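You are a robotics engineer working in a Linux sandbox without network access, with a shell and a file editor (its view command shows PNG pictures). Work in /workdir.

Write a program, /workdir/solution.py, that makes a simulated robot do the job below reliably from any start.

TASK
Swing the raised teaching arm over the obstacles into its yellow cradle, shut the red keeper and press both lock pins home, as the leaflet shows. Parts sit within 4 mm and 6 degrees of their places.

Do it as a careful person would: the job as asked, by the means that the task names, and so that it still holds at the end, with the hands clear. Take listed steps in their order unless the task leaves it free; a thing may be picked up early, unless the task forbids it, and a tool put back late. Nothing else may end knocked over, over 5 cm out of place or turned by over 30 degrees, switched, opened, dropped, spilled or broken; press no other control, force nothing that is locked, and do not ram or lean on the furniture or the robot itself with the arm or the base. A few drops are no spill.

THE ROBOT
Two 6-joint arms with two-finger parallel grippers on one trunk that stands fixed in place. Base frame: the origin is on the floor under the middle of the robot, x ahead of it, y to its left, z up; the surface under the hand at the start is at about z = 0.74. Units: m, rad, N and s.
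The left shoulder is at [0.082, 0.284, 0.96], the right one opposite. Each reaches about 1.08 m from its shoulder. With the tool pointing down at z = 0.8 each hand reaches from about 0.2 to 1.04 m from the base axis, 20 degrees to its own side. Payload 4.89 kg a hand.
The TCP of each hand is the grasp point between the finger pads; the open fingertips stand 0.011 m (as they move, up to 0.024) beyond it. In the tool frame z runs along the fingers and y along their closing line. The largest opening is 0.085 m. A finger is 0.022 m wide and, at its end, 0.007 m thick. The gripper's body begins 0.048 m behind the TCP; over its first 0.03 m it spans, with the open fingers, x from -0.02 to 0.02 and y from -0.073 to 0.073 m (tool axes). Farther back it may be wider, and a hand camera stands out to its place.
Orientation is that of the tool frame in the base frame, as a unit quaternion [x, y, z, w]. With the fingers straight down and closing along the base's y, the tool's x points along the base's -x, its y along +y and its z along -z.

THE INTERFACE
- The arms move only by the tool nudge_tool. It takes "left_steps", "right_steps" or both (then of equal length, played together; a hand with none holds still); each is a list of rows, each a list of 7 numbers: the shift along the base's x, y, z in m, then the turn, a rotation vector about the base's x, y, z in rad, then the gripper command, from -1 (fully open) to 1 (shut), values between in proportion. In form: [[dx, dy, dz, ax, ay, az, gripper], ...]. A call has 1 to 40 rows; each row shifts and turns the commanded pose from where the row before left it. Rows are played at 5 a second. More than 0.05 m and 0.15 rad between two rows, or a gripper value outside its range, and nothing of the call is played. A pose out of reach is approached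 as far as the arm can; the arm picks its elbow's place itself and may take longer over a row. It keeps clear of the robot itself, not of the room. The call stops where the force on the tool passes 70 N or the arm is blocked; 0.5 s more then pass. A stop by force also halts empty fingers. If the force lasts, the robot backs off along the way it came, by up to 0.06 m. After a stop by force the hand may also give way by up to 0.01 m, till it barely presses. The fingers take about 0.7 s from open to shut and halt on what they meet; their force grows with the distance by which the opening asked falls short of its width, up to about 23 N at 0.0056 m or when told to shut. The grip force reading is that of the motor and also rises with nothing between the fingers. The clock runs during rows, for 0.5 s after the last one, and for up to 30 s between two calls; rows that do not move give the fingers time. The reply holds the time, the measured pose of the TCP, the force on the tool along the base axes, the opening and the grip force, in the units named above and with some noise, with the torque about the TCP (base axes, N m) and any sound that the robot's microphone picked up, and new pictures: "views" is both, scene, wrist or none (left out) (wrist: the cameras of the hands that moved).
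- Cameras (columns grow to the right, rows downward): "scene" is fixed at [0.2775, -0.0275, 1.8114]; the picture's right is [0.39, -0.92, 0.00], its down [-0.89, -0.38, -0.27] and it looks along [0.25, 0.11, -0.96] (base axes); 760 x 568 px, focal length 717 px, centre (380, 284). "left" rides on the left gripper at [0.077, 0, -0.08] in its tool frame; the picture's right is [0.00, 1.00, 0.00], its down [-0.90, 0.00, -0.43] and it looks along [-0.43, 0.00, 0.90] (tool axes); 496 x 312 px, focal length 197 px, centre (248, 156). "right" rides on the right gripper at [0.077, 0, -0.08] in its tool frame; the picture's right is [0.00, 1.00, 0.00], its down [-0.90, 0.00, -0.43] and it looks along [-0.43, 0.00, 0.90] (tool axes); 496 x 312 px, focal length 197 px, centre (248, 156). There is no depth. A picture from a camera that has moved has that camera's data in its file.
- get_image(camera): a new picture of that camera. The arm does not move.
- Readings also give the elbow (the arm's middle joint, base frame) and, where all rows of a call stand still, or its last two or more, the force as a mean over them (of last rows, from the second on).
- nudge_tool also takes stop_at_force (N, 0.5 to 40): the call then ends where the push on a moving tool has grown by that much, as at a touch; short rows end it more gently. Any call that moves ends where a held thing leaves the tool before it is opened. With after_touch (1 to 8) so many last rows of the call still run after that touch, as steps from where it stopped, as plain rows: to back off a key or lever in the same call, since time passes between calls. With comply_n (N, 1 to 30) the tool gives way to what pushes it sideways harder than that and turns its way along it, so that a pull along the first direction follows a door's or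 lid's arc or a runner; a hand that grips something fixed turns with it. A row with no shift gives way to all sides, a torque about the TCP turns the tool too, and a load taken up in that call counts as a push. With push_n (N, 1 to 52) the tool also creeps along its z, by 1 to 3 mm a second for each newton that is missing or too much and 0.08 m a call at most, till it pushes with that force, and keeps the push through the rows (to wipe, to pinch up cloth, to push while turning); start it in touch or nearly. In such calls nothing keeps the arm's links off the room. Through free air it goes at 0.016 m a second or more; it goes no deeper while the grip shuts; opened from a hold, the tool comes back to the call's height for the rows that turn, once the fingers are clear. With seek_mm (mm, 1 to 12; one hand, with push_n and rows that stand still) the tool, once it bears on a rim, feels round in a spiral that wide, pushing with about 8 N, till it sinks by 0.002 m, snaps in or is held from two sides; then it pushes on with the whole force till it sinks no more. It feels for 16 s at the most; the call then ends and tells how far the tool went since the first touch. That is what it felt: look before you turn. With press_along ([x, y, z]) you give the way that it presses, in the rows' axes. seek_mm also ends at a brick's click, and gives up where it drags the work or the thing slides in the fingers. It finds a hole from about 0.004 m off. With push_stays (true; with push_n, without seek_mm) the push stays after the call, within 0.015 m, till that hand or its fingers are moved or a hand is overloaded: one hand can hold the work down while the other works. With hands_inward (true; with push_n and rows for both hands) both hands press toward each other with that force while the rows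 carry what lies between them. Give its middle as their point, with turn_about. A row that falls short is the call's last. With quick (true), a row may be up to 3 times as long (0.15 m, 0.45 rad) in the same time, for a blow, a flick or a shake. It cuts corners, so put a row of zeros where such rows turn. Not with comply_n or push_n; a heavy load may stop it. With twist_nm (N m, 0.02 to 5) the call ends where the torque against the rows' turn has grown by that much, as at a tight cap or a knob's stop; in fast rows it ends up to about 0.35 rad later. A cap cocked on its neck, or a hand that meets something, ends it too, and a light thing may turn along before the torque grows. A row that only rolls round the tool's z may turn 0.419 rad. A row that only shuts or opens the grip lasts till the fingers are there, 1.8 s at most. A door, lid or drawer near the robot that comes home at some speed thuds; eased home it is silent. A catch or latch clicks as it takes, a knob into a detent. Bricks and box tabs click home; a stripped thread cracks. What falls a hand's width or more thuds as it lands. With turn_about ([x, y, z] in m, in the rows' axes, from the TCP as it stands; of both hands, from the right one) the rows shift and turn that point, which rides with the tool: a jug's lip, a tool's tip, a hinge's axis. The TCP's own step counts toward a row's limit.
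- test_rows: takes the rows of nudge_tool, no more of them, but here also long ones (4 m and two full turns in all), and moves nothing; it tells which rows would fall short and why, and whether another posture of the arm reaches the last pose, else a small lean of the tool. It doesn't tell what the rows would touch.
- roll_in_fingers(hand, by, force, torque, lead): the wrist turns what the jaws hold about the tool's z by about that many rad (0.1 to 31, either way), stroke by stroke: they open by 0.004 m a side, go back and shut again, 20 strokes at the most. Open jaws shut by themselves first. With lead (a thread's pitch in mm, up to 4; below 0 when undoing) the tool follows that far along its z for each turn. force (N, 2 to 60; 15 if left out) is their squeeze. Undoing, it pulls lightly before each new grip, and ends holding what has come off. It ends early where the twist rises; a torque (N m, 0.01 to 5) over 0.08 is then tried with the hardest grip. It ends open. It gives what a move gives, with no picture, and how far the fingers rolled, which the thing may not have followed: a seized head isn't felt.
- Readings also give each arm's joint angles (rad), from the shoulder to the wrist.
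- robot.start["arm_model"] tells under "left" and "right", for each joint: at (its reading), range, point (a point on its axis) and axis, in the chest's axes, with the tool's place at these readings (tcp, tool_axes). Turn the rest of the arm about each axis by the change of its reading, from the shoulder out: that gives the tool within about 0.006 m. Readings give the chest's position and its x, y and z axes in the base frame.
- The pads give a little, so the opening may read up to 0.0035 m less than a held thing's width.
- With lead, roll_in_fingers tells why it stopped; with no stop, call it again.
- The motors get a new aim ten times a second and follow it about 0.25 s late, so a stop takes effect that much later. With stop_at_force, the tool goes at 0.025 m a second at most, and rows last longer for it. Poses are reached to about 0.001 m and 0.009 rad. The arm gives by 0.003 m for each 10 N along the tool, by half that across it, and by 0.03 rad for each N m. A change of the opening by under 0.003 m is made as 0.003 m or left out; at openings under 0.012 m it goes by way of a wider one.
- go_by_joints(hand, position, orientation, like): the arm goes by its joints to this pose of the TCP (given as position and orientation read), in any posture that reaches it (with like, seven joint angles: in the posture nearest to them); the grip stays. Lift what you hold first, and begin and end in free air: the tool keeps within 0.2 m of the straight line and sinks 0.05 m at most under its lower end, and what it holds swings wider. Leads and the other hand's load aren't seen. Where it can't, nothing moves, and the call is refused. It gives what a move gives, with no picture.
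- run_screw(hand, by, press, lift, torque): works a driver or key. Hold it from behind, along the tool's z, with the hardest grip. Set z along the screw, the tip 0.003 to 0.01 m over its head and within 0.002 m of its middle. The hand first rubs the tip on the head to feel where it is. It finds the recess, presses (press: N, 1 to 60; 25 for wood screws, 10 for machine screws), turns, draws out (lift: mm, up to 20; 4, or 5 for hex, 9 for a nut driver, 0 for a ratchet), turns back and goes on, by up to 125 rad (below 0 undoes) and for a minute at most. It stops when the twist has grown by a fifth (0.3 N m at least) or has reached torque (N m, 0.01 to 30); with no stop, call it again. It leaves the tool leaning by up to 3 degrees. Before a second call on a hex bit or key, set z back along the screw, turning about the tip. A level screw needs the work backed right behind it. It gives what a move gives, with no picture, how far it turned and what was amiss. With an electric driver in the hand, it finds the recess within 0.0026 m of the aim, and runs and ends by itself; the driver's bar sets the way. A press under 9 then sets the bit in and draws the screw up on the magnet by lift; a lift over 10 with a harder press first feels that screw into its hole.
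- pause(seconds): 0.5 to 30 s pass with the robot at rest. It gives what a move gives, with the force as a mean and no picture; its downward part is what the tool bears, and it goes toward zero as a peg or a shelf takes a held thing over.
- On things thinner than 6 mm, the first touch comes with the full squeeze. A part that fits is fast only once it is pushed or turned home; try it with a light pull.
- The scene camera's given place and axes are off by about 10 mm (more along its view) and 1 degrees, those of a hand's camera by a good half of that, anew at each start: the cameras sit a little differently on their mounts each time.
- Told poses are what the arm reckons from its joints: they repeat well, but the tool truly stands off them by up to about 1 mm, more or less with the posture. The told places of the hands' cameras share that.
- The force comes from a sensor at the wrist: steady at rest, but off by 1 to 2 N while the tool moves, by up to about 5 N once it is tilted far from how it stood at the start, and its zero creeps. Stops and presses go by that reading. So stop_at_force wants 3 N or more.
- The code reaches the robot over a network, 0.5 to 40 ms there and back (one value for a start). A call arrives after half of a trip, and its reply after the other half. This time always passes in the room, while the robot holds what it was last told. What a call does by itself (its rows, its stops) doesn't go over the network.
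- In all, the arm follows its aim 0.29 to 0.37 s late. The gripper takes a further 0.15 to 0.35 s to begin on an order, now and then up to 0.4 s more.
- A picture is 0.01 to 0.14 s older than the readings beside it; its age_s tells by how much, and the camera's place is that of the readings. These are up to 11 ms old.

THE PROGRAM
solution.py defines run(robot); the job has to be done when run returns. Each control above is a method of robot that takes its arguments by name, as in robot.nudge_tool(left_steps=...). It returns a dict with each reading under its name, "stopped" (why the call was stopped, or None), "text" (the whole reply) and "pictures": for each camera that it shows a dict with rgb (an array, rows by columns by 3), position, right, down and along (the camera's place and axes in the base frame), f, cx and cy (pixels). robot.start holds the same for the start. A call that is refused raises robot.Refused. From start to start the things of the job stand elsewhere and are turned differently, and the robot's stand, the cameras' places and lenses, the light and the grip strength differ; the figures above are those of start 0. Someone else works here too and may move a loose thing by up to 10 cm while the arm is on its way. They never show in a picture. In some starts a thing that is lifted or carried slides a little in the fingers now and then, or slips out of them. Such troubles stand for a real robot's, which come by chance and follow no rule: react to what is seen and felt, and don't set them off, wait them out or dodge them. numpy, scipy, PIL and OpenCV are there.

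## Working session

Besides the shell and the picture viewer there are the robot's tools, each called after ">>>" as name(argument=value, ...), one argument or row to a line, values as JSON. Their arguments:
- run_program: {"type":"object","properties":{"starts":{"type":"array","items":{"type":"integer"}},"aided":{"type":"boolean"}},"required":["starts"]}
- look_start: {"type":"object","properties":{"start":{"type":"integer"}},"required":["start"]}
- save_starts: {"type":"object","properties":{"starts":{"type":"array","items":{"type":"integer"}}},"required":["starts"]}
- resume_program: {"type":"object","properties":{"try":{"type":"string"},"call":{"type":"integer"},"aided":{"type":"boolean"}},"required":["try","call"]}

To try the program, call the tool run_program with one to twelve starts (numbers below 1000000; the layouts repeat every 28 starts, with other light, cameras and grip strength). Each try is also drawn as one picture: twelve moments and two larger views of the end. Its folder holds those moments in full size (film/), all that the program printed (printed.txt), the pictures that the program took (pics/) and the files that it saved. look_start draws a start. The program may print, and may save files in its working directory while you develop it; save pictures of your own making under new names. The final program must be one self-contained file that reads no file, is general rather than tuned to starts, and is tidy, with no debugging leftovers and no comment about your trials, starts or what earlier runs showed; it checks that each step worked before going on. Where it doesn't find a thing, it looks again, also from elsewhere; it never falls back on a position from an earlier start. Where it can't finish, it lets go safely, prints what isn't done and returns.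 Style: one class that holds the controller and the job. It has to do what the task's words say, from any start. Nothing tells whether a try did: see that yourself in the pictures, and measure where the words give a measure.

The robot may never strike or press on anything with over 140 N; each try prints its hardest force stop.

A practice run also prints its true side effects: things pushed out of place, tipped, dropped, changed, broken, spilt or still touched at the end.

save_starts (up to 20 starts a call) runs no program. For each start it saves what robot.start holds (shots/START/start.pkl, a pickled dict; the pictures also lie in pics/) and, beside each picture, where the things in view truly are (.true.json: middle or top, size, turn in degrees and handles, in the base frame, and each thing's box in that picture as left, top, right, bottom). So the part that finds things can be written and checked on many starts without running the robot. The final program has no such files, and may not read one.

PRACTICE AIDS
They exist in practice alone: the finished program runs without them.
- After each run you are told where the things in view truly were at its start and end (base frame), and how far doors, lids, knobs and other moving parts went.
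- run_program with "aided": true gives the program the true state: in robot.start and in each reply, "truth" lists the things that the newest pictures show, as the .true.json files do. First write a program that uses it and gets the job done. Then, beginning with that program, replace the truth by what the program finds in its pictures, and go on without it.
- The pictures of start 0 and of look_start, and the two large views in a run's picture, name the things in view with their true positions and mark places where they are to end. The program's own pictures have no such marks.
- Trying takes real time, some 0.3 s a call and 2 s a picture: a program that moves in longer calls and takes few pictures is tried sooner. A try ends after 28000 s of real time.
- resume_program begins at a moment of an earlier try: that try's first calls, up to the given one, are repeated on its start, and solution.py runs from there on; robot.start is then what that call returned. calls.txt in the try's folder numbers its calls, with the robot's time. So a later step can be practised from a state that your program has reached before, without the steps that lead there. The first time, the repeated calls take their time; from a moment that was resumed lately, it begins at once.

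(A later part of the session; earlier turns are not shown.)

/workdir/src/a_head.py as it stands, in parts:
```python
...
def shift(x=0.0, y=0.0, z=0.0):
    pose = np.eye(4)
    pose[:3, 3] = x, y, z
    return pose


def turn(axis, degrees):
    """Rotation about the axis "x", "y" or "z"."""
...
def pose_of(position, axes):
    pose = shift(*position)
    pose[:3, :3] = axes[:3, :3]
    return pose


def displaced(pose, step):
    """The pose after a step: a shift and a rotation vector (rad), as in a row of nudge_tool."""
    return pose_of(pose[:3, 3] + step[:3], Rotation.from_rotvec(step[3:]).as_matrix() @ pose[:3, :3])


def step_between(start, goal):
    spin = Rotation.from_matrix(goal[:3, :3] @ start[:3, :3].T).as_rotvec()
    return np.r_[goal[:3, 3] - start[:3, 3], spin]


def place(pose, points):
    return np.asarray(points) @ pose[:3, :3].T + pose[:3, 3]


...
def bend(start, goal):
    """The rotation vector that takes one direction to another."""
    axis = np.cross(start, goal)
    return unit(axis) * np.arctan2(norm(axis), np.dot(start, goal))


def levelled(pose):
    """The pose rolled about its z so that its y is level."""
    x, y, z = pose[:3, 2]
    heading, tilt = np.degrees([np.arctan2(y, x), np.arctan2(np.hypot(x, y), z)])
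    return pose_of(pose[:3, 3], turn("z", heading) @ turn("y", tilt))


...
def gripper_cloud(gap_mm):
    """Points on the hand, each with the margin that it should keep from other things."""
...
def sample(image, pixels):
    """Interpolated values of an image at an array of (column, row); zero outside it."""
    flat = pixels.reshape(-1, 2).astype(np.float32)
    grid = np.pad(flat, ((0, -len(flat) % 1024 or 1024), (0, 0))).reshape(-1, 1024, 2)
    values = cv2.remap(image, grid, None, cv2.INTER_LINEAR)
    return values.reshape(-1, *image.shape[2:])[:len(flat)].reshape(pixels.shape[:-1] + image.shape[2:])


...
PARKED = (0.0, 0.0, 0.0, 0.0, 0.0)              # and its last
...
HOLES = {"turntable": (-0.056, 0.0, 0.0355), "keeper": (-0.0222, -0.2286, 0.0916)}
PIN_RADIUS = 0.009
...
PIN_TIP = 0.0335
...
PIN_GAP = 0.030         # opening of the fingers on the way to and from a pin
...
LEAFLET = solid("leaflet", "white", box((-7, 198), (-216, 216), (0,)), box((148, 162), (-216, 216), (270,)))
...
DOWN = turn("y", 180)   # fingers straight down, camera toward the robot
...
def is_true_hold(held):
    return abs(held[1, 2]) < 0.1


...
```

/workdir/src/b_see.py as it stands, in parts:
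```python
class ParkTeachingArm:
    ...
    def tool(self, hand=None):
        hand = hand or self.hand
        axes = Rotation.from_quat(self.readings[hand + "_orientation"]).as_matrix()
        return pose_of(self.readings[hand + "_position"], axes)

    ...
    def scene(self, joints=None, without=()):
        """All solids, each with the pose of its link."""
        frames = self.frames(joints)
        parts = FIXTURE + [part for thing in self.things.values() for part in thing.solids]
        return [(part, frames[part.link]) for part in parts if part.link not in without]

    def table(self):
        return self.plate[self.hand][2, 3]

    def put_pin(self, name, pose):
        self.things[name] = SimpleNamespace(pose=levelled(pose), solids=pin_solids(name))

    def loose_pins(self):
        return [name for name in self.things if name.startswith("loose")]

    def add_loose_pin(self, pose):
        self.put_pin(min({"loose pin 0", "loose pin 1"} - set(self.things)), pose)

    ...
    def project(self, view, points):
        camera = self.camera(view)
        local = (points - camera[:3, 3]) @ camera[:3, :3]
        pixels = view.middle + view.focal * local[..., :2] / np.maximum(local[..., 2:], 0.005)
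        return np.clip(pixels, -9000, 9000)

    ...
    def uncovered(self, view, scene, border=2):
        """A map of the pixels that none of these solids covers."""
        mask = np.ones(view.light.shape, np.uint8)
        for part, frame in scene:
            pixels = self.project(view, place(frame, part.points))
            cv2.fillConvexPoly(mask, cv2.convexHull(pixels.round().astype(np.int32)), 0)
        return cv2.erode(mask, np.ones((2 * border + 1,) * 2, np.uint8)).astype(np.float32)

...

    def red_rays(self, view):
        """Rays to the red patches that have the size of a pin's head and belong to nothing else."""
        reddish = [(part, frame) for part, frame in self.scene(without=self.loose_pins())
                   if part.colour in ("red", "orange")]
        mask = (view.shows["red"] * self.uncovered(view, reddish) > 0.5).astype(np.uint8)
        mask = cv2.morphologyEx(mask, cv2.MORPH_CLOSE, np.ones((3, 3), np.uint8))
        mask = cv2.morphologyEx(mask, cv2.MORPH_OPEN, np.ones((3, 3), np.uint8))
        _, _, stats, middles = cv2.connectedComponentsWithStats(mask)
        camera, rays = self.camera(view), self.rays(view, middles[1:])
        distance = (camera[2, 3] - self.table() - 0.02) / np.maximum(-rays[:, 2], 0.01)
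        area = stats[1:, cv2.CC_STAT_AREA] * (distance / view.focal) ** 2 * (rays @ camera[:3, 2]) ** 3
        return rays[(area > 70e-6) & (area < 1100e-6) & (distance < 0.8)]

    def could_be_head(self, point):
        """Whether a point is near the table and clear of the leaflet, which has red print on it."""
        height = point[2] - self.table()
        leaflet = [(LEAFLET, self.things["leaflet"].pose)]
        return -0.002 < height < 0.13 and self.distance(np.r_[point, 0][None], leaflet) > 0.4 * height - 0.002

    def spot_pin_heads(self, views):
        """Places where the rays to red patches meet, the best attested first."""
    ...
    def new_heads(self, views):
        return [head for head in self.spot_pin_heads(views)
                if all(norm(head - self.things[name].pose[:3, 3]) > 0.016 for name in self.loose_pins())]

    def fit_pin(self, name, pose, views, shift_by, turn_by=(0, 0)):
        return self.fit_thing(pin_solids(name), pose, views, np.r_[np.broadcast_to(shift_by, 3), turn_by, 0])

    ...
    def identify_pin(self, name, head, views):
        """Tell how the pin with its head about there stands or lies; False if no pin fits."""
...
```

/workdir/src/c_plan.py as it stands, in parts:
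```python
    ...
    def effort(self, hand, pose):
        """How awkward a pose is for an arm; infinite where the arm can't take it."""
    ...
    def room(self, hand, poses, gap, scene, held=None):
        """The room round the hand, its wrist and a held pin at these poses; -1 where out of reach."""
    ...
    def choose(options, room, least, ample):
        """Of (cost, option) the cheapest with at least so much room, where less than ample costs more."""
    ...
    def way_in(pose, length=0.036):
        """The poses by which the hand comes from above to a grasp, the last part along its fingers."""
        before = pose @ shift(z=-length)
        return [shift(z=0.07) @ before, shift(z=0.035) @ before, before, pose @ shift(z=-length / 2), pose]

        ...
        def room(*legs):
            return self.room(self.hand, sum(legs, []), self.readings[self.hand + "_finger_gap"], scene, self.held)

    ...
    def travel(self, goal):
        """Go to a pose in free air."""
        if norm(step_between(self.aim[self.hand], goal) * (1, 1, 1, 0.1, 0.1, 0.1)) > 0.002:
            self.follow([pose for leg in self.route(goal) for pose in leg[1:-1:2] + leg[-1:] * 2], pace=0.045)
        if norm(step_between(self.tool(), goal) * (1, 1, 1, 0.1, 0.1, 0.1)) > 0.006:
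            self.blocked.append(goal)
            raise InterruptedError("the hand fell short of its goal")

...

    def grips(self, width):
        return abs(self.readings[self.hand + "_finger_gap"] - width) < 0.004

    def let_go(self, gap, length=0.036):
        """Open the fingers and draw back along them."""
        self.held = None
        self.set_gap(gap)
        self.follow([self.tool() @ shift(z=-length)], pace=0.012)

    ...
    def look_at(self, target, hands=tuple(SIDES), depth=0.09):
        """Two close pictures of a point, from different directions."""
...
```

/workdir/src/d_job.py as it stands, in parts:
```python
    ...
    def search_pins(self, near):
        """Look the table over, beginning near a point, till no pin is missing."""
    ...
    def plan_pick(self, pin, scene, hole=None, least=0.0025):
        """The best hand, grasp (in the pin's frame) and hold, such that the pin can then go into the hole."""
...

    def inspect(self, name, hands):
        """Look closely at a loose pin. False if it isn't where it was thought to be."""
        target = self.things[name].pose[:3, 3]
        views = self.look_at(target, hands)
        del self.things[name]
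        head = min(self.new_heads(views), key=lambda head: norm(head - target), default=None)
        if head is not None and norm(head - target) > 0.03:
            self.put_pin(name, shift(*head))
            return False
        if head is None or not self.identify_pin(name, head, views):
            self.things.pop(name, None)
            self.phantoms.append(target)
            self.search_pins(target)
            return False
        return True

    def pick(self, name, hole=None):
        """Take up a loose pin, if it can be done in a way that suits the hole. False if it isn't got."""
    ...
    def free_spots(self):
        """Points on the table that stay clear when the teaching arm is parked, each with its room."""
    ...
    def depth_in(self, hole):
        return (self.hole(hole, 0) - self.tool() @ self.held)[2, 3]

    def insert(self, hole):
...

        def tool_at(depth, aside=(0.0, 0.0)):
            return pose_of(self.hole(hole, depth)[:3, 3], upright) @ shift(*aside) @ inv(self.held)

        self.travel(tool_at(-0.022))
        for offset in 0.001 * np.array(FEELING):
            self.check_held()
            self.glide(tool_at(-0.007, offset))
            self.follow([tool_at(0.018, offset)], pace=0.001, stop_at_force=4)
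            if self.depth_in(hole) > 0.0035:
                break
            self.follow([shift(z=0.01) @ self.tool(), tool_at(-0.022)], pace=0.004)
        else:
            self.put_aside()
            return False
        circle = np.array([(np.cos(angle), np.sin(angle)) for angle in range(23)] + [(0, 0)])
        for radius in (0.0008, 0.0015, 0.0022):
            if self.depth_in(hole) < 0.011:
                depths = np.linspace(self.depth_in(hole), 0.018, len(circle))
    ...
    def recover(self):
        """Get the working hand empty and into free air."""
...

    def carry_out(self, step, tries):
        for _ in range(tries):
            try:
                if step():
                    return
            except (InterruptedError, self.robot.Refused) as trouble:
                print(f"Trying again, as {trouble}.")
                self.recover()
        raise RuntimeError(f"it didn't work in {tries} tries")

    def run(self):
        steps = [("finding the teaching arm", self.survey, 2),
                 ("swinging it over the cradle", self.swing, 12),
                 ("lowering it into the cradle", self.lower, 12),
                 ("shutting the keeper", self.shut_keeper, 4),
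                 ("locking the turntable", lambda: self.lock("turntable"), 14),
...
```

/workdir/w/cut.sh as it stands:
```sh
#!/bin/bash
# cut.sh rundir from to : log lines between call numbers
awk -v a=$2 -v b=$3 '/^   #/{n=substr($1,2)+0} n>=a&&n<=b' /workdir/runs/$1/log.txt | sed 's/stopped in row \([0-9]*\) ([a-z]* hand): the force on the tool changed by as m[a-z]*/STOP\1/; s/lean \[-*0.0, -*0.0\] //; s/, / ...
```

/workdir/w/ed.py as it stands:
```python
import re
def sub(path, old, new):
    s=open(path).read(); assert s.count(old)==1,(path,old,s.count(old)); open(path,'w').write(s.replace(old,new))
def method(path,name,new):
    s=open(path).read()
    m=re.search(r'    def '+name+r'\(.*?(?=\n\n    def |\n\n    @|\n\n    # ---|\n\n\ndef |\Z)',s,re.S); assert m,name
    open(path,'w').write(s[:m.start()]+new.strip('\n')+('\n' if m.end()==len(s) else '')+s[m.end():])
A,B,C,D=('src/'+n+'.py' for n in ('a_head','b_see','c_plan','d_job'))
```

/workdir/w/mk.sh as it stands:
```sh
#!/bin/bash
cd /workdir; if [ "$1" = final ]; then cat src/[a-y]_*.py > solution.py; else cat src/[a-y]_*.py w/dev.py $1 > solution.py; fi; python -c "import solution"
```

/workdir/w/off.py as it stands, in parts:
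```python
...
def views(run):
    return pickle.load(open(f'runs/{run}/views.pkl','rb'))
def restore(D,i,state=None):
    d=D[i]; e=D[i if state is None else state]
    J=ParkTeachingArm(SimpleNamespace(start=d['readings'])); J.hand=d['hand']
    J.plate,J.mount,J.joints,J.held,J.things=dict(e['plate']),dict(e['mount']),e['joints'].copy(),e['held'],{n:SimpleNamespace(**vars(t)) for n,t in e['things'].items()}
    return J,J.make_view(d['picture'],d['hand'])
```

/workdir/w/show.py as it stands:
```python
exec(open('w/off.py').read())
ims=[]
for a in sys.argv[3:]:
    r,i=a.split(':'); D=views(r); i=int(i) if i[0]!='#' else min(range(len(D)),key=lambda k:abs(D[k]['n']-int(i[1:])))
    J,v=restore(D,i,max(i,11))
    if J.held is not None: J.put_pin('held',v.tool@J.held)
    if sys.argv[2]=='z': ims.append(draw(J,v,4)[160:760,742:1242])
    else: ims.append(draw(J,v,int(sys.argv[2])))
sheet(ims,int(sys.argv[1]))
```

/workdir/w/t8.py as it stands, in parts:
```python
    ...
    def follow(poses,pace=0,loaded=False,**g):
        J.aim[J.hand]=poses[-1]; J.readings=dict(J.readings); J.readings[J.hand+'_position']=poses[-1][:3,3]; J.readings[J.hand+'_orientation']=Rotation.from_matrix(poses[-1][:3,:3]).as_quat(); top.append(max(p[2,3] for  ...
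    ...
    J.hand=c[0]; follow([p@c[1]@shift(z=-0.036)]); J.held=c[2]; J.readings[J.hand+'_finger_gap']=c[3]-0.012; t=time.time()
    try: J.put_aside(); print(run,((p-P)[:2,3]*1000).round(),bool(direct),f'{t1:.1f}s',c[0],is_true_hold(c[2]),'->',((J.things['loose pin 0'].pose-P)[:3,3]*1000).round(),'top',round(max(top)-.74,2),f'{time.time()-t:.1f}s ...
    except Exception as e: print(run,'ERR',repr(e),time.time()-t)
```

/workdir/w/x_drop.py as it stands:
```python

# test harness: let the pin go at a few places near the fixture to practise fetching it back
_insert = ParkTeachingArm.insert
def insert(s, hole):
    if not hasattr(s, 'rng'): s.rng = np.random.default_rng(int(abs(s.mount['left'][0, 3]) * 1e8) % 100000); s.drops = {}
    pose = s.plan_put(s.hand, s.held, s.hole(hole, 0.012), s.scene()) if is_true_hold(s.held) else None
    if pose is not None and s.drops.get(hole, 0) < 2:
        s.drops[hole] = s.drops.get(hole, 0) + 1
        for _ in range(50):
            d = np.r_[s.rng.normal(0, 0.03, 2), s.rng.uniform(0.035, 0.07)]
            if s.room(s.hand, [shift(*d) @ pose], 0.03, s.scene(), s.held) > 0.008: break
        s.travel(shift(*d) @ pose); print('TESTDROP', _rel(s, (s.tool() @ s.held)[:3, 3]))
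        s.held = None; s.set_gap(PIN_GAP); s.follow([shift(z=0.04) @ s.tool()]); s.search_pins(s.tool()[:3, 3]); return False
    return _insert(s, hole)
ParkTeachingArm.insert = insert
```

```bash
cd /workdir && cat > w/t10.py <<'EOF'
exec(open('w/off.py').read())
D=views('014_start5')
J,_=restore(D,len(D)-1)
print(J.things.keys(), J.hand)
pin=J.things.pop('loose pin 0').pose
sc=J.scene()
c=J.plan_pick(pin,sc,'keeper'); print(c)
c=J.plan_pick(pin,sc); print(c[0],c[2],c[3], pin)
J.hand=c[0]; J.held=c[2]
hanging=DOWN@J.held
print(hanging)
spots=list(J.free_spots()); print(len(spots))
import collections
for h,axis in ((PIN_RADIUS,hanging[:3,2]*(1,1,0)),(PIN_TIP,(0,0,1))):
  rest = displaced(pose_of((0, 0, h), hanging), np.r_[0, 0, 0, bend(hanging[:3, 2], axis)])
  cnt=collections.Counter()
  for (spot,space),yaw in product(spots[::6],range(0,360,60)):
    pose=shift(*spot)@turn('z',yaw)@rest@inv(J.held)
    r=J.room(J.hand,J.way_in(pose),0.03,sc)
    cnt[round(r,4), r>0.003 and bool(J.plan_pick(levelled(pose@J.held),sc,'keeper',0.005))]+=1
  print(h,cnt)
EOF
python w/t10.py
```

```text
dict_keys(['leaflet', 'cylinder', 'cone', 'pillar', 'tape', 'holder', 'other holder', 'turntable pin', 'loose pin 0']) right
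None
right [[ 0.83 -0.4   0.4  -0.01]
 [ 0.    0.71  0.71  0.  ]
 [-0.56 -0.59  0.59  0.02]
 [ 0.    0.    0.    1.  ]] 0.042 [[ 0.   -0.97  0.24  0.72]
 [ 0.02  0.24  0.97 -0.15]
 [-1.    0.    0.02  0.75]
 [ 0.    0.    0.    1.  ]]
[[-0.83  0.4  -0.4   0.01]
 [ 0.    0.71  0.71  0.  ]
 [ 0.56  0.59 -0.59 -0.02]
 [ 0.    0.    0.    1.  ]]
106
0.009 Counter({(np.float64(-0.0285), np.False_): 60, (-1.0, False): 46, (np.float64(-0.0298), np.False_): 1, (np.float64(-0.0372), np.False_): 1})
0.0335 Counter({(-1.0, False): 108})
```

```bash
cd /workdir && grep -n -v "^   #\|shank_shows\|fit_byst" runs/014_start10/log.txt | awk -F: '$1>300' | head -70 | cut -c1-200
```

```text
301: * fit_pin loose pin 1 q0.48 [-58.4, 5.6, 72.4] axis[0.87, 0.45, 0.19] moved[-2.7, -1.3, -2.2] (0.0s)
302: * fit_pin loose pin 1 q0.62 [-52.8, 8.9, 67.4] axis[0.86, 0.51, 0.04] moved[2.4, -0.4, 3.9] (0.0s)
303: * fit_pin loose pin 1 q0.31 [-55.3, 4.8, 71.3] axis[0.61, 0.79, 0.03] moved[-1.6, -1.6, -1.8] (0.0s)
304: * fit_pin loose pin 1 q0.52 [-55.0, 5.7, 65.6] axis[-0.56, 0.7, 0.43] moved[4.2, -0.8, -1.6] (0.0s)
305: * fit_pin loose pin 1 q0.47 [-54.1, 4.8, 63.3] axis[-0.57, 0.73, -0.37] moved[6.5, 0.5, -3.0] (0.0s)
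306: * fit_pin loose pin 1 q0.96 [-55.9, 7.1, 69.4] axis[0.03, -0.01, 1.0] moved[0.4, 0.1, -0.0] (0.0s)
307: * fit_pin loose pin 1 q0.88 [-56.3, 6.8, 69.8] axis[0.06, 0.03, 1.0] moved[-0.1, -0.0, -0.1] (0.0s)
308: * fit_pin loose pin 1 q0.94 [-56.0, 7.0, 69.6] axis[0.01, 0.01, 1.0] moved[0.2, -0.2, -0.1] (0.0s)
309: * fit_pin loose pin 1 q0.45 [-55.9, 7.1, 69.9] axis[-0.49, 0.66, 0.57] moved[-0.1, -0.4, 0.1] (0.0s)
310: * fit_pin loose pin 1 q0.41 [-54.6, 5.3, 70.6] axis[-0.42, 0.51, 0.75] moved[-2.2, 0.4, -1.0] (0.0s)
311: * fit_pin loose pin 1 q0.54 [-54.0, 4.3, 71.1] axis[-0.4, 0.38, 0.83] moved[-2.5, 2.7, -0.6] (0.0s)
312: * fit_pin loose pin 1 q0.85 [-55.9, 7.0, 69.6] axis[-0.04, -0.01, 1.0] moved[-0.1, 0.2, -0.4] (0.0s)
313: * fit_pin loose pin 1 q0.95 [-55.9, 7.1, 69.4] axis[-0.01, -0.03, 1.0] moved[0.2, 0.3, -0.4] (0.0s)
314: * fit_pin loose pin 1 q0.96 [-55.9, 7.1, 69.4] axis[0.01, -0.03, 1.0] moved[0.3, 0.3, -0.3] (0.0s)
315: * fit_pin loose pin 1 q0.97 [-55.9, 7.1, 69.4] axis[0.02, -0.02, 1.0] moved[0.4, 0.3, -0.1] (0.0s)
316: * fit_pin loose pin 1 q0.96 [-55.9, 7.1, 69.4] axis[0.0, -0.01, 1.0] moved[0.3, 0.1, -0.3] (0.0s)
351: * identify_pin True mid[-56.1, 7.3, 58.9] axis[0.02, -0.02, 1.0] true [([-54.8, 7.2, 58.8], 0), ([-13.8, -342.8, 22.8], 0)] (0.7s)
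352: * plan_pick ('left', [0.02, 0.02, 0.0, -19.55]) (0.1s)
354:   view 36 # 209
355: * fit_pin loose pin 1 q0.98 [-56.0, 7.4, 69.4] axis[0.02, -0.02, 1.0] moved[-0.3, 0.1, 0.0] (0.0s)
361:>> insert turntable
363:   view 37 # 217
364: * fit_fixture q0.88 ('plate', 'turntable', 'keeper') P[568.7, 60.5, 740.3] yaw0.05 j[-0.07, 0.66, -0.81, -0.79, 0.12] (0.0s)
365: * check_held [-0.1, 0.0, 17.2] askew 0 (0.1s)
370: * depth_in 6.5 (0.0s)
371: * depth_in 6.5 (0.0s)
372: * depth_in 6.5 (0.0s)
374: * depth_in 14.8 (0.0s)
375: * depth_in 14.8 (0.0s)
376: * depth_in 14.8 (0.0s)
379:>> press turntable
387:   view 38 # 233
389:   view 39 # 236
390: * fit_pin turntable pin q0.81 [-56.0, -0.1, 47.5] axis[0.0, 0.0, 1.0] moved[-0.0, -0.1, -0.5] (0.0s)
391:>> lock keeper
392:>> pick loose pin 0 keeper
393: * plan_pick ('right', [-0.0, 0.0, 0.0, 45.0]) (0.1s)
394:>> inspect loose pin 0
397:   view 40 # 240
399:   view 41 # 243
402: * spot_pin_heads [[-14.3, -342.2, 33.7]] true [([-55.3, -0.4, 36.8], 0), ([-14.3, -342.4, 22.8], 0)] (0.0s)
403: * fit_pin loose pin 0 q1.00 [-14.6, -341.9, 33.3] axis[0.0, 0.0, 1.0] moved[-0.3, 0.2, -0.4] (0.0s)
404: * identify_pin True mid[-14.6, -341.9, 22.8] axis[0.0, 0.0, 1.0] true [([-55.3, -0.4, 36.8], 0), ([-14.3, -342.4, 22.8], 0)] (0.0s)
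405: * plan_pick ('right', [-0.0, 0.0, 0.0, 45.0]) (0.1s)
408:   view 42 # 247
409: * fit_pin loose pin 0 q1.00 [-14.8, -342.6, 33.3] axis[0.0, 0.0, 1.0] moved[-0.2, -0.7, 0.0] (0.0s)
416:TESTDROP [28.7, -231.0, 175.0]
419:>> search_pins
421:   view 43 # 258
422: * spot_pin_heads [[49.2, -188.3, 33.5]] true [([-55.3, -0.4, 36.8], 0), ([30.7, -232.4, 114.8], 0)] (0.0s)
424:   view 44 # 261
425: * spot_pin_heads [[47.7, -286.5, 33.5], [49.2, -188.3, 33.5]] true [([-55.3, -0.4, 36.8], 0), ([30.7, -232.4, 114.8], 0)] (0.0s)
427:   view 45 # 264
428: * spot_pin_heads [[49.2, -188.3, 33.5]] true [([-55.3, -0.4, 36.8], 0), ([30.7, -232.4, 114.8], 0)] (0.0s)
429:>> lock keeper
430:>> pick loose pin 0 keeper
431: * plan_pick None (0.6s)
432: * plan_pick None (0.6s)
433:>> inspect loose pin 0
435:   view 46 # 267
437:   view 47 # 270
439: * spot_pin_heads [[31.1, -241.7, 106.5]] true [([-55.3, -0.4, 36.8], 0), ([30.7, -232.4, 114.8], 0)] (0.0s)
440:>> lock keeper
441:>> pick loose pin 0 keeper
442: * plan_pick ('right', [-0.0, 0.0, 0.0, 15.0]) (0.3s)
443:>> inspect loose pin 0
445:   view 48 # 273
447:   view 49 # 276
449: * spot_pin_heads [] true [([-55.3, -0.4, 36.8], 0), ([30.7, -232.4, 114.8], 0)] (0.0s)
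450:>> search_pins
```

```bash
cd /workdir && for f in runs/0*/log.txt; do grep -H -B3 "slipped out" $f | grep "#" | cut -c1-230; done; python w/show.py 3 1 014_start10:43 014_start10:44 014_start10:45 014_start10:46 014_start10:47 014_start10:48 014_start10:49
```

```text
runs/011_start12/log.txt-   #75 137s l [16.0, 98.7, 78.7] lean [-45.0, -0.0] yaw 90.0 F [0.3, -2.3, 0.9] gap 17.9  [-143.6, 16.0, 28.8, -42.4, 90.0] ([-7.0, -0.0, 24.0], 1)
runs/011_start12/log.txt-   #76 146s l [-96.9, -220.8, 244.7] lean [16.0, -25.0] yaw -86.0 F [0.0, 3.0, -0.2] gap 0.0 stopped in row 38 (left hand): the held thing left the tool; the comma [-143.6, 16.0, 28.8, -42.4, 90.0] heard: 
runs/011_start25/log.txt-   #164 264s l [-23.4, 423.0, 91.8] lean [-0.0, -0.0] yaw 15.0 F [-0.1, -0.3, -0.7] gap 18.0  [0.2, None, None, None, None] ([-0.0, -0.0, 27.0], 0)
runs/011_start25/log.txt-   #165 267s l [-49.9, 90.8, 141.9] lean [-0.0, -0.0] yaw -20.0 F [0.5, -0.2, -0.2] gap 0.0 stopped in row 13 (left hand): the held thing left the tool; the comma [0.2, -0.3, 0.2, 0.2, -0.0]
runs/014_start22/log.txt-   #298 499s r [-238.1, -302.2, 29.6] lean [17.0, -5.0] yaw 75.0 F [-0.7, -0.4, 0.3] gap 17.5  [0.2, -0.1, -0.9, 2.1, -0.0] ([-14.0, -1.0, 26.0], 90)
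runs/014_start22/log.txt-   #299 501s r [-241.5, -312.0, 65.9] lean [17.0, -5.0] yaw 75.0 F [-1.2, -0.2, -0.5] gap 17.5  [0.2, -0.1, -0.9, 2.1, -0.0] ([-14.0, -1.0, 26.0], 90)
runs/014_start22/log.txt-   #300 505s r [-142.1, -252.1, 119.0] lean [36.0, 14.0] yaw 1.0 F [-2.6, -0.6, 1.4] gap 0.0 stopped in row 16 (right hand): the held thing left the tool; the comm [0.2, -0.1, -0.9, 2.1, -0.0]
```

View /workdir/w/a.png

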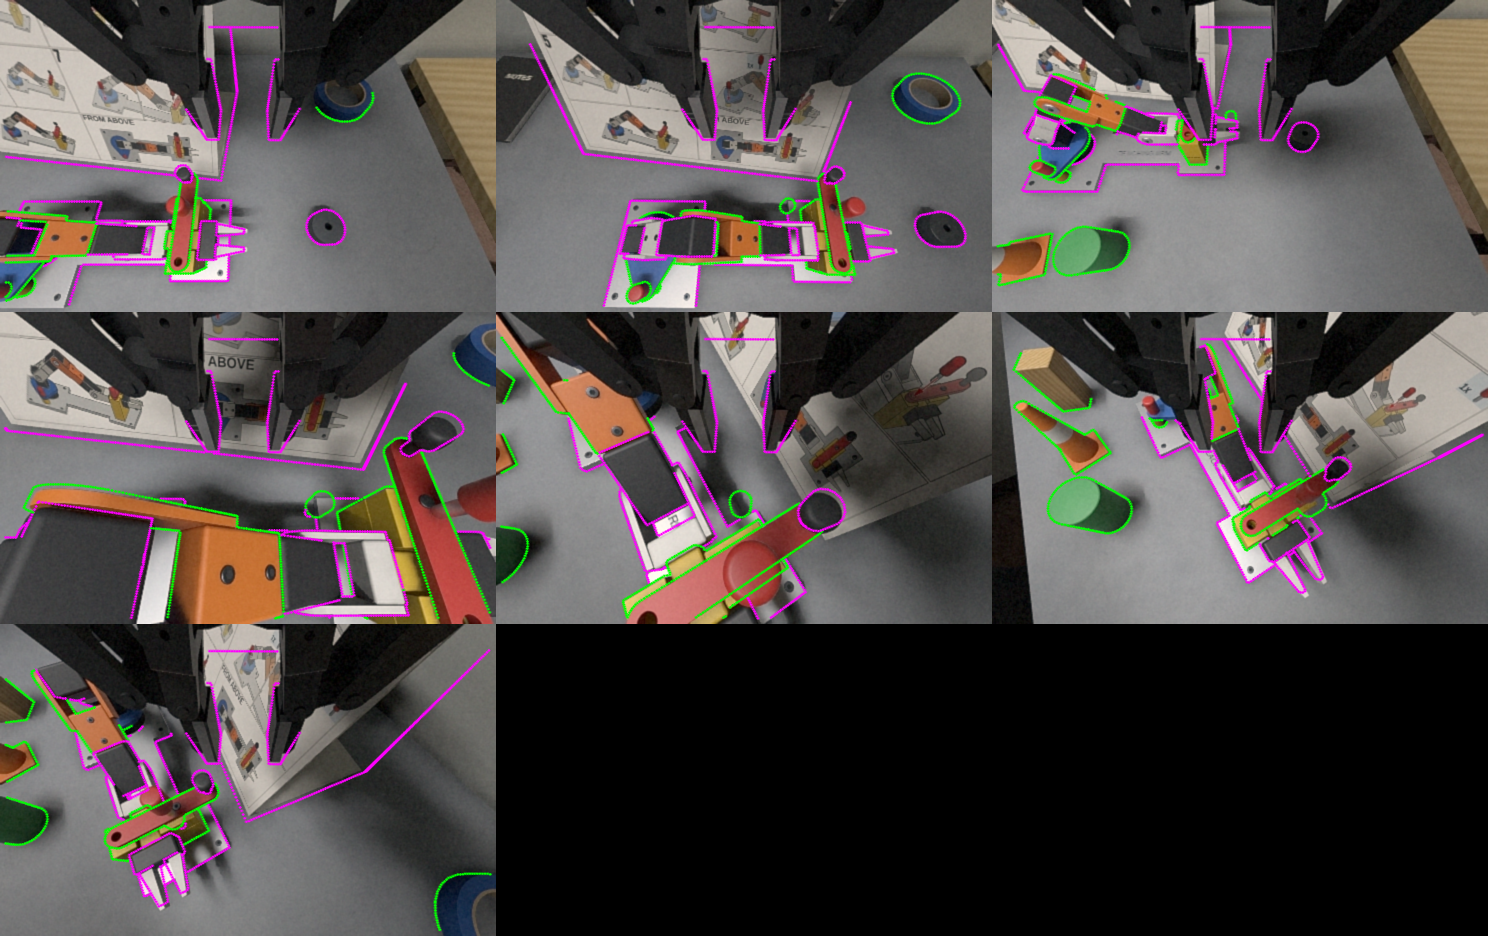

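```bash
cd /workdir && w/cut.sh 014_start22 316 364 200 | grep -v "shank_shows\|fit_pin.*q0" | head -70
```

```text
#318 533s r [-211.7,-183.6,60.3] lean [12,-29] yaw 22.0 F [-0.9,0.7,-1.9] gap 30.0 ([-4,-0,62],90)
#321 536s r [-202.5,-180,41.8] lean [12,-29] yaw 22.0 F [-1.1,0.2,-1.5] gap 30.0 ([-5,-0,41],90)
#322 537s r [-198.8,-178.5,34] lean [11,-29] yaw 21.0 F [-1.2,0.1,-1.6] gap 30.0 ([-6,-0,33],90)
#323 539s r [-196.3,-177.4,29.6] lean [12,-29] yaw 22.0 F [-0.8,0.2,-1.9] gap 30.0 ([-5,-0,28],90)
#324 540s r [-196.3,-177.4,29.6] lean [12,-29] yaw 22.0 F [-1.1,0.3,-1.7] gap 17.5 ([-6,0,28],90)
#325 542s r [-213,-184.4,62.8] lean [12,-29] yaw 22.0 F [-1.4,1.2,-2.5] gap 17.5 ([-6,0,28],90)
>> insert keeper
#326 549s r [-39.3,-219.7,151.1] lean [-30,-52] yaw 150.0 F [-0.7,3.1,-2.9] gap 17.5 ([-5,-1,28],2)
* check_held [6.2,0,19.4] askew 60 (0.1s)
#329 551s r [-39.2,-219.1,141.9] lean [-30,-52] yaw 150.0 F [-0.6,2.6,-3.3] gap 17.5 ([-5,-0,28],1)
#330 552s r [-39.2,-219.1,138.5] lean [-30,-52] yaw 150.0 F [-1,3.2,-2.9] gap 17.5 ([-5,-1,28],1)
#331 554s r [-39.2,-217.9,136.5] lean [-30,-52] yaw 150.0 F [-0.7,2.4,-3.2] gap 17.5 ([-4,-0,28],2)
#332 556s r [-39.8,-218.1,129.9] lean [-30,-52] yaw 150.0 F [-2.5,3,-4.9] gap 17.5 STOP9 [0.2,-0.1,-0.9,2.1,0.3] ([-5,-0,27],1)
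* depth_in -0.4
#333 558s r [-38.8,-218.9,152] lean [-30,-52] yaw 150.0 F [-0.8,3,-4.3] gap 17.5 ([-5,-0,28],1)
* check_held [6.2,0,19.4] askew 60 (0.1s)
#336 560s r [-39.1,-218.7,142.7] lean [-30,-52] yaw 150.0 F [-0.6,2.9,-3.4] gap 17.5 ([-5,-0,28],1)
#337 561s r [-39.3,-218.7,138.7] lean [-29,-52] yaw 150.0 F [-0.8,2.9,-3.2] gap 17.5 ([-5,0,28],1)
#338 562s r [-39.1,-218.8,136.2] lean [-30,-52] yaw 150.0 F [-0.8,3,-3.6] gap 17.5 ([-5,-0,28],1)
#339 566s r [-39.6,-218.1,126] lean [-30,-52] yaw 150.0 F [-1.4,2.7,-3.2] gap 17.5 STOP14 [0.2,-0.1,-0.9,2.1,0.1] ([-5,-0,27],1)
* depth_in 3.5
#340 568s r [-38.5,-219.8,151.2] lean [-30,-52] yaw 150.0 F [-0.8,2.2,-3.9] gap 17.5 ([-5,-1,28],1)
* check_held [6.2,0,19.4] askew 60 (0.1s)
#343 570s r [-40.1,-219,142.7] lean [-30,-52] yaw 150.0 F [-0.4,2.9,-3.7] gap 17.5 ([-5,-0,27],1)
#344 571s r [-40.1,-217.9,138.6] lean [-30,-52] yaw 150.0 F [-0.5,2.7,-3.4] gap 17.5 ([-5,-0,27],1)
#345 572s r [-40.1,-217.8,136.6] lean [-30,-52] yaw 150.0 F [-0.6,2.7,-3.5] gap 17.5 ([-6,0,27],1)
#346 575s r [-39.9,-217.8,126.3] lean [-30,-52] yaw 150.0 F [0.2,3.2,-2.2] gap 17.5 STOP13 [0.2,-0.1,-0.9,2.1,0.2] ([-5,-0,28],0)
* depth_in 3.0
#347 577s r [-39.9,-218.8,151.5] lean [-30,-52] yaw 150.0 F [-0.5,2.9,-3.9] gap 17.5 ([-5,-0,28],1)
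* check_held [6.2,0,19.4] askew 60 (0.1s)
#350 579s r [-38.4,-219.1,142.6] lean [-30,-52] yaw 150.0 F [-0.8,3,-3.6] gap 17.5 ([-5,-0,27],1)
#351 580s r [-38.7,-219.1,138.4] lean [-30,-52] yaw 150.0 F [-0.7,2.8,-3.3] gap 17.5 ([-5,-0,27],0)
#352 582s r [-37.8,-219.9,136.7] lean [-30,-52] yaw 150.0 F [-0.9,2.9,-3.5] gap 17.5 ([-5,-0,27],0)
#353 584s r [-38.2,-219.7,132.9] lean [-30,-52] yaw 150.0 F [-0.7,2.8,-2.5] gap 17.5 STOP8 [0.2,-0.1,-0.9,2.1,0.1] ([-5,-1,27],1)
* depth_in -3.6
#354 585s r [-38.6,-218.8,150.9] lean [-29,-52] yaw 151.0 F [-0.6,2.9,-4] gap 17.5 ([-5,-1,27],1)
* check_held [6.2,0,19.4] askew 60 (0.1s)
#357 588s r [-39.4,-219.1,142.7] lean [-30,-52] yaw 150.0 F [-1,3.1,-3] gap 17.5 ([-5,-0,27],1)
#358 589s r [-40.4,-219.9,138.3] lean [-30,-52] yaw 150.0 F [-1.2,2.7,-3] gap 17.5 ([-5,-1,28],1)
#359 590s r [-40.4,-220,136.3] lean [-30,-52] yaw 150.0 F [-1.1,2.8,-3.3] gap 17.5 ([-5,-1,28],1)
#360 594s r [-39.9,-218.6,122.6] lean [-30,-52] yaw 150.0 F [-0.4,3.1,-3.5] gap 17.5 STOP17 [0.2,-0.1,-0.9,2.1,0.3] ([-6,-1,27],2)
* depth_in 6.9
* depth_in 6.9
* depth_in 6.9
#361 599s r [-39.7,-219.1,117] lean [-30,-53] yaw 150.0 F [0.2,3.2,-2.6] gap 17.5 STOP24 [0.2,-0.1,-0.9,2.1,0.3] ([-6,-1,27],3)
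* depth_in 12.3
* depth_in 12.3
* depth_in 12.3
#362 600s r [-39.7,-219.1,117] lean [-30,-53] yaw 150.0 F [-0.8,2.7,-2.8] gap 29.5 ([-5,-1,26],0)
#363 602s r [-67.4,-203.3,135.2] lean [-30,-53] yaw 150.0 F [-0.5,2.7,-3.9] gap 29.5 ([-5,-1,63],0)
>> press keeper
#364 608s r [-21.5,-228.7,176.6] yaw 15.0 F [-1,-0.7,0.1] gap 29.5
```

```bash
cd /workdir && cat > w/e1.py <<'EOF'
exec(open('w/ed.py').read())
method(B,'red_rays','''    def stray_red(self, view, without=()):
        """A map of the red that belongs to nothing known."""
        reddish = [(part, frame) for part, frame in self.scene(without=without) if part.colour in ("red", "orange")]
        return view.shows["red"] * self.uncovered(view, reddish)

    def red_rays(self, view):
        """Rays to the stray red patches that may have the size of a pin's head."""
        mask = (self.stray_red(view, self.loose_pins()) > 0.5).astype(np.uint8)
        mask = cv2.morphologyEx(mask, cv2.MORPH_CLOSE, np.ones((3, 3), np.uint8))
        mask = cv2.morphologyEx(mask, cv2.MORPH_OPEN, np.ones((3, 3), np.uint8))
        _, _, stats, middles = cv2.connectedComponentsWithStats(mask)
        camera, rays = self.camera(view), self.rays(view, middles[1:])
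        distance = (camera[2, 3] - self.table() - 0.02) / np.maximum(-rays[:, 2], 0.01)
        area = stats[1:, cv2.CC_STAT_AREA] * (distance / view.focal) ** 2 * (rays @ camera[:3, 2]) ** 3
        if_high_up = (1 - 0.11 / max(camera[2, 3] - self.table() - 0.02, 0.15)) ** 2
        return rays[(area > 70e-6) & (area * if_high_up < 700e-6) & (distance < 0.8)]
''')
sub(B,'-0.002 < height < 0.13','-0.002 < height < 0.145')
sub(B,'''    def fit_pin(self''','''    def reddest_near(self, point, views):
        """Where near a point a head would be that merges with the red keeper behind it."""
        grid = point + np.array(list(product(np.arange(-0.024, 0.025, 0.003), repeat=3)))
        pixels = [self.project(view, grid[:, None] + list(product((-0.005, 0.005), repeat=3))) for view in views]
        red = [sample(view.shows["red"], each).mean(1) for view, each in zip(views, pixels)]
        stray = [sample(self.stray_red(view), each).mean(1) for view, each in zip(views, pixels)]
        score = np.min(red, axis=0) ** 4 * np.sum(stray, axis=0)
        return [grid[score.argmax()]] if score.max() > 0.1 else []

    def fit_pin(self''')
method(D,'inspect','''    def inspect(self, name, hands):
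        """Look closely at a loose pin. False if it isn't where it was thought to be."""
        target = self.things[name].pose[:3, 3]
        views = self.look_at(target, hands)
        del self.things[name]
        heads = sorted(self.new_heads(views), key=lambda head: norm(head - target))
        near = [head for head in heads[:1] if norm(head - target) < 0.03]
        if any(self.identify_pin(name, head, views) for head in near + self.reddest_near(target, views)):
            return True
        self.things.pop(name, None)
        if heads and not near:
            self.put_pin(name, shift(*heads[0]))
        else:
            self.phantoms.append(target)
            self.search_pins(target)
        return False
''')
method(D,'put_aside','''    def resting(self, height, tilt, gap):
        """The most upright tool pose that rests the held pin on the origin with the fingers off the ground."""
        poses = [shift(z=height) @ turn("y", tilt) @ turn("z", spin) @ inv(self.held) for spin in range(0, 360, 5)]
        fingers = gripper_cloud(round(1000 * gap))[:, :3]
        lifts = [max(0.001 - place(pose, fingers)[:, 2].min(), 0) for pose in poses]
        lift, pose = min(zip(lifts, poses), key=lambda pair: 100 * pair[0] + pair[1][2, 2])
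        return shift(z=lift) @ pose

    def put_aside(self):
        """Leave the held pin nearby where it can be taken up well again, if possible standing."""
        gap = max(self.readings[self.hand + "_finger_gap"] + 0.012, PIN_GAP)
        stances = [(3, self.resting(PIN_RADIUS, 90, gap))]
        if is_true_hold(self.held):
            stances.append((0, self.resting(PIN_TIP, 0, gap)))
        options = []
        for (spot, space), (cost, stance), yaw in product(self.free_spots(), stances, range(0, 360, 30)):
            pose = shift(*spot) @ turn("z", yaw) @ stance
            way = norm(step_between(self.aim[self.hand], pose) * (10, 10, 10, 0.3, 0.3, 0.3))
            options.append((cost + self.effort(self.hand, pose) + way - 20 * space, (pose,)))
        hole = next(hole for hole in HOLES if hole + " pin" not in self.things)
        scene, parked = self.scene(), self.scene(PARKED)

        def room(pose):
            return self.room(self.hand, self.way_in(pose) + [shift(z=0.04) @ pose], gap, scene)

        def room_if_handy(pose):
            space = room(pose)
            return space if space > 0.003 and self.plan_pick(levelled(pose @ self.held), parked, hole, 0.005) else -1.0

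        choice = self.choose(options, room_if_handy, 0.003, 0.003) or self.choose(options, room, 0.001, 0.003)
        if choice is None:
            raise RuntimeError("there is no free place for the pin")
        self.travel(shift(z=0.025) @ choice[0])
        self.follow([shift(z=-0.005) @ choice[0]], pace=0.0008, stop_at_force=3)
        self.follow([shift(z=0.0005) @ self.tool()])
        self.add_loose_pin(self.tool() @ self.held)
        self.let_go(gap)
''')
sub(D,'''            self.follow([tool_at(0.018, offset)], pace=0.001, stop_at_force=4)
            if self.depth_in(hole) > 0.0035:
''','''            for force in (4, 5):
                if self.depth_in(hole) < 0.0035:
                    self.follow([tool_at(0.018, offset)], pace=0.001, stop_at_force=force)
            if self.depth_in(hole) > 0.0035:
''')
method(D,'carry_out','''    def carry_out(self, step, tries):
        """Repeat a step till it reports that it is done."""
        in_trouble = False
        for _ in range(tries):
            try:
                if in_trouble:
                    self.recover()
                in_trouble = False
                if step():
                    return
            except (InterruptedError, self.robot.Refused) as trouble:
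                print(f"Trying again, as {trouble}.")
                in_trouble = True
        raise RuntimeError(f"it didn't work in {tries} tries")
''')
sub(C,'''    def grips(self, width):
        return abs(self.readings[self.hand + "_finger_gap"] - width) < 0.004

''','')
EOF
python w/e1.py && grep -n "grips(" src/*.py; cat > w/t11.py <<'EOF'
exec(open('w/off.py').read())
D=views('014_start10')
J,_=restore(D,45); J.things.pop('loose pin 0',None)
V=[restore(D,i)[1] for i in (43,44,45)]
P=J.plate[J.hand][:3,3]
print([(h-P)*1000 for h in J.spot_pin_heads(V)])
for i in (46,48):
    J,_=restore(D,i); t=J.things.pop('loose pin 0').pose[:3,3]; V=[restore(D,k)[1] for k in (i,i+1)]
    H=J.new_heads(V); R=J.reddest_near(t,V); print(i,(t-P)*1000,[(h-P)*1000 for h in H],[(h-P)*1000 for h in R])
    for h in H+R:
        print(J.identify_pin('loose pin 0',h,V),(J.things['loose pin 0'].pose[:3,3]-P)*1000,J.things['loose pin 0'].pose[:3,2]); c=J.plan_pick(J.things.pop('loose pin 0').pose,J.scene(),'keeper'); print(c and c[0])
EOF
python w/t11.py; python w/t8.py 011_start16 011_start9
```

```text
[array([  49.19, -188.34,   33.5 ])]
46 [  49.19 -188.34   33.5 ] [array([  31.05, -241.69,  106.5 ])] []
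False [  31.5  -236.65  110.99] [ 0.17 -0.11 -0.98]
None
48 [  31.05 -241.69  106.5 ] [] [array([  31.05, -232.69,  130.5 ])]
True [  29.94 -232.74  125.65] [0. 0. 1.]
right
011_start16 [-115.   80.] False 0.1s left False -> [-60. 120.   4.] top 0.05 0.4s
011_start16 [100.  79.] True 0.1s left True -> [ 60. 120.   4.] top 0.06 0.7s
011_start16 [100.  31.] False 0.1s left True -> [ 60. 120.   4.] top 0.06 0.6s
011_start16 [-115.  -80.] False 0.1s right True -> [-120. -240.    4.] top 0.13 4.6s
011_start16 [100. -85.] False 0.1s left True -> [ 60. 120.   4.] top 0.15 0.8s
011_start16 [100.  15.] True 0.1s left True -> [ 60. 120.   4.] top 0.08 0.7s
011_start16 [-115. -246.] True 0.1s right True -> [-120. -240.    4.] top 0.06 0.6s
011_start9 [-115. -219.] True 0.1s right True -> [-120. -240.    4.] top 0.06 1.5s
011_start9 [-115. -188.] False 0.1s right True -> [-120. -210.    4.] top 0.06 0.9s
011_start9 [100.  92.] False 0.1s left True -> [ 30. 121.   5.] top 0.06 0.6s
011_start9 [-115.  -84.] False 0.1s right False -> [-120. -270.    4.] top 0.13 5.7s
011_start9 [ 100. -236.] True 0.1s right True -> [  90. -330.    4.] top 0.06 1.8s
011_start9 [-115. -254.] True 0.2s right True -> [-120. -240.    4.] top 0.06 0.8s
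011_start9 [100.  11.] False 0.1s left True -> [ 30. 121.   5.] top 0.06 0.8s
```

```bash
cd /workdir && cat > w/e1.py <<'EOF'
exec(open('w/ed.py').read())
sub(B,'''        leaflet = [(LEAFLET, self.things["leaflet"].pose)]
        return -0.002 < height < 0.145 and self.distance(np.r_[point, 0][None], leaflet) > 0.4 * height - 0.002
''','''        from_leaflet = self.distance(np.r_[point, 0][None], [(LEAFLET, self.things["leaflet"].pose)], 0.1)
        return -0.002 < height < 0.145 and from_leaflet > 0.4 * height - 0.002
''')
EOF
python w/e1.py; python w/t11.py | head -1; w/mk.sh w/x_drop.py
```

```text
[array([  28.05, -228.66,  137.17])]
```

>>> run_program(
  starts=[3,5,10,34],
  aided=true,
)

```text
start 3: the program ran to its end; ended at 678 s after 390 calls; force stops 0; side effects: none; picture: runs/015_start3/film.png
truly, at the start (base frame, m): lock pin middle [0.645, 0.189, 0.763], turned -172.0 degrees; lock pin middle [0.529, -0.223, 0.763], turned -47.0 degrees; teaching arm hand middle [0.589, 0.282, 0.909], turned to -42.0 degrees (shut 0.0, open -42.0); teaching arm forearm middle [0.626, 0.18, 0.906], turned to 28.0 degrees (shut 0.0, open 28.0); teaching arm upper link middle [0.657, 0.095, 0.869], turned to 16.0 degrees (shut 0.0, open 16.0); keeper bar middle [0.706, -0.17, 0.832], turned to 90.0 degrees (shut 0.0, open 90.0); pin holder middle [0.69, -0.36, 0.753], turned -90.0 degrees; wooden pillar middle [0.5, 0.19, 0.782], turned -110.0 degrees; pin holder middle [0.69, 0.36, 0.753], turned -90.0 degrees; teaching arm turntable middle [0.674, 0.062, 0.786], turned to -160.0 degrees (shut 0.0, open -160.0); marker cone middle [0.49, 0.07, 0.792], turned -78.0 degrees
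truly, at the end (base frame, m): lock pin middle [0.614, 0.06, 0.777], turned 32.0 degrees; lock pin middle [0.648, -0.168, 0.833], turned -87.0 degrees; wooden pillar middle [0.5, 0.19, 0.782], turned -110.0 degrees
truly, parts that move: teaching arm hand turns from 0 (shut) to -42 (open) degrees: -42 at the start, -42.5 to 1 on the way, 1 at the end; teaching arm forearm turns from 0 (shut) to 28 (open) degrees: 28 at the start, -1.5 to 28 on the way, -1.4 at the end; teaching arm upper link turns from 0 (shut) to 16 (open) degrees: 16 at the start, 0.5 to 16.4 on the way, 0.5 at the end; keeper bar turns from 0 (shut) to 90 (open) degrees: 90 at the start, -0 to 90.3 on the way, 0 at the end; teaching arm turntable turns from 0 (shut) to -160 (open) degrees: -160 at the start, -160.1 to 0.4 on the way, 0.3 at the end

start 5: the program ran to its end; ended at 767 s after 430 calls; force stops 0; side effects: none; picture: runs/015_start5/film.png
truly, at the start (base frame, m): lock pin middle [0.665, 0.261, 0.763], turned -48.0 degrees; lock pin middle [0.541, -0.273, 0.763], turned -90.0 degrees; teaching arm hand middle [0.539, 0.282, 0.909], turned to -42.0 degrees (shut 0.0, open -42.0); teaching arm forearm middle [0.576, 0.18, 0.906], turned to 28.0 degrees (shut 0.0, open 28.0); teaching arm upper link middle [0.607, 0.095, 0.869], turned to 16.0 degrees (shut 0.0, open 16.0); pin holder middle [0.64, 0.36, 0.753], turned -90.0 degrees; keeper bar middle [0.656, -0.17, 0.832], turned to 90.0 degrees (shut 0.0, open 90.0); wooden pillar middle [0.45, 0.19, 0.782], turned -110.0 degrees; teaching arm turntable middle [0.624, 0.062, 0.786], turned to -160.0 degrees (shut 0.0, open -160.0); leaflet middle [0.831, 0.083, 0.873], turned -100.0 degrees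; pin holder middle [0.64, -0.36, 0.753], turned -90.0 degrees; notebook middle [0.9, 0.44, 0.746], turned -97.0 degrees; marker cone middle [0.44, 0.07, 0.792], turned -78.0 degrees; green cylinder middle [0.45, -0.05, 0.775], turned -90.0 degrees
truly, at the end (base frame, m): lock pin middle [0.564, 0.06, 0.777], turned 108.0 degrees; lock pin middle [0.598, -0.168, 0.833], turned 131.0 degrees; wooden pillar middle [0.45, 0.19, 0.782], turned -110.0 degrees; pin holder middle [0.64, 0.36, 0.753], turned -90.0 degrees
truly, parts that move: teaching arm hand turns from 0 (shut) to -42 (open) degrees: -42 at the start, -42.5 to 1.9 on the way, 0 at the end; teaching arm forearm turns from 0 (shut) to 28 (open) degrees: 28 at the start, -1.2 to 28.3 on the way, -0.8 at the end; teaching arm upper link turns from 0 (shut) to 16 (open) degrees: 16 at the start, 0.4 to 16.4 on the way, 0.4 at the end; keeper bar turns from 0 (shut) to 90 (open) degrees: 90 at the start, -0 to 90.7 on the way, 0 at the end; teaching arm turntable turns from 0 (shut) to -160 (open) degrees: -160 at the start, -160 to 0.4 on the way, -0.3 at the end

start 10: the program ran to its end; ended at 696 s after 411 calls; force stops 0; side effects: none; picture: runs/015_start10/film.png
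truly, at the start (base frame, m): lock pin middle [0.564, 0.195, 0.763], turned 62.0 degrees; lock pin middle [0.555, -0.282, 0.763], turned 171.0 degrees; teaching arm forearm middle [0.526, 0.18, 0.906], turned to 28.0 degrees (shut 0.0, open 28.0); teaching arm upper link middle [0.557, 0.095, 0.869], turned to 16.0 degrees (shut 0.0, open 16.0); teaching arm hand middle [0.489, 0.282, 0.909], turned to -42.0 degrees (shut 0.0, open -42.0); keeper bar middle [0.606, -0.17, 0.832], turned to 90.0 degrees (shut 0.0, open 90.0); pin holder middle [0.59, -0.36, 0.753], turned -90.0 degrees; teaching arm turntable middle [0.574, 0.062, 0.786], turned to -160.0 degrees (shut 0.0, open -160.0); wooden pillar middle [0.4, 0.19, 0.782], turned -110.0 degrees; masking tape middle [0.85, -0.44, 0.752], turned -83.0 degrees; marker cone middle [0.39, 0.07, 0.792], turned -78.0 degrees; leaflet middle [0.795, 0.006, 0.873], turned -97.0 degrees; pin holder middle [0.59, 0.36, 0.753], turned -90.0 degrees; green cylinder middle [0.4, -0.05, 0.775], turned -90.0 degrees
truly, at the end (base frame, m): lock pin middle [0.514, 0.06, 0.777], turned -138.0 degrees; lock pin middle [0.548, -0.168, 0.833], turned 43.0 degrees; pin holder middle [0.59, 0.36, 0.753], turned -90.0 degrees; pin holder middle [0.59, -0.36, 0.753], turned -90.0 degrees
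truly, parts that move: teaching arm forearm turns from 0 (shut) to 28 (open) degrees: 28 at the start, -0.9 to 28 on the way, -0.9 at the end; teaching arm upper link turns from 0 (shut) to 16 (open) degrees: 16 at the start, 0.2 to 16.5 on the way, 0.2 at the end; teaching arm hand turns from 0 (shut) to -42 (open) degrees: -42 at the start, -42.5 to 1.3 on the way, 1 at the end; keeper bar turns from 0 (shut) to 90 (open) degrees: 90 at the start, -0 to 90.8 on the way, 0 at the end; teaching arm turntable turns from 0 (shut) to -160 (open) degrees: -160 at the start, -160 to 0.2 on the way, 0 at the end

start 34: the program ran to its end; ended at 608 s after 373 calls; force stops 0; side effects: none; picture: runs/015_start34/film.png
truly, at the start (base frame, m): lock pin middle [0.592, 0.276, 0.763], turned 53.0 degrees; lock pin middle [0.598, -0.386, 0.763], turned 43.0 degrees; teaching arm hand middle [0.589, 0.232, 0.909], turned to -42.0 degrees (shut 0.0, open -42.0); teaching arm forearm middle [0.626, 0.13, 0.906], turned to 28.0 degrees (shut 0.0, open 28.0); teaching arm upper link middle [0.657, 0.045, 0.869], turned to 16.0 degrees (shut 0.0, open 16.0); wooden pillar middle [0.5, 0.14, 0.782], turned -110.0 degrees; pin holder middle [0.69, 0.31, 0.753], turned -90.0 degrees; teaching arm turntable middle [0.674, 0.011, 0.786], turned to -160.0 degrees (shut 0.0, open -160.0); marker cone middle [0.49, 0.02, 0.792], turned -78.0 degrees; keeper bar middle [0.706, -0.22, 0.832], turned to 90.0 degrees (shut 0.0, open 90.0); pin holder middle [0.69, -0.41, 0.753], turned -90.0 degrees; green cylinder middle [0.5, -0.1, 0.775], turned -90.0 degrees
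truly, at the end (base frame, m): lock pin middle [0.614, 0.01, 0.777], turned 60.0 degrees; lock pin middle [0.716, -0.074, 0.749], turned 170.0 degrees; wooden pillar middle [0.5, 0.14, 0.782], turned -110.0 degrees
truly, parts that move: teaching arm hand turns from 0 (shut) to -42 (open) degrees: -42 at the start, -42.5 to 2.7 on the way, 0.1 at the end; teaching arm forearm turns from 0 (shut) to 28 (open) degrees: 28 at the start, -0.8 to 30.2 on the way, -0.7 at the end; teaching arm upper link turns from 0 (shut) to 16 (open) degrees: 16 at the start, 0.3 to 16.5 on the way, 0.3 at the end; teaching arm turntable turns from 0 (shut) to -160 (open) degrees: -160 at the start, -160 to 0.3 on the way, 0.3 at the end; keeper bar turns from 0 (shut) to 90 (open) degrees: 90 at the start, -0 to 90.5 on the way, 0 at the end
```

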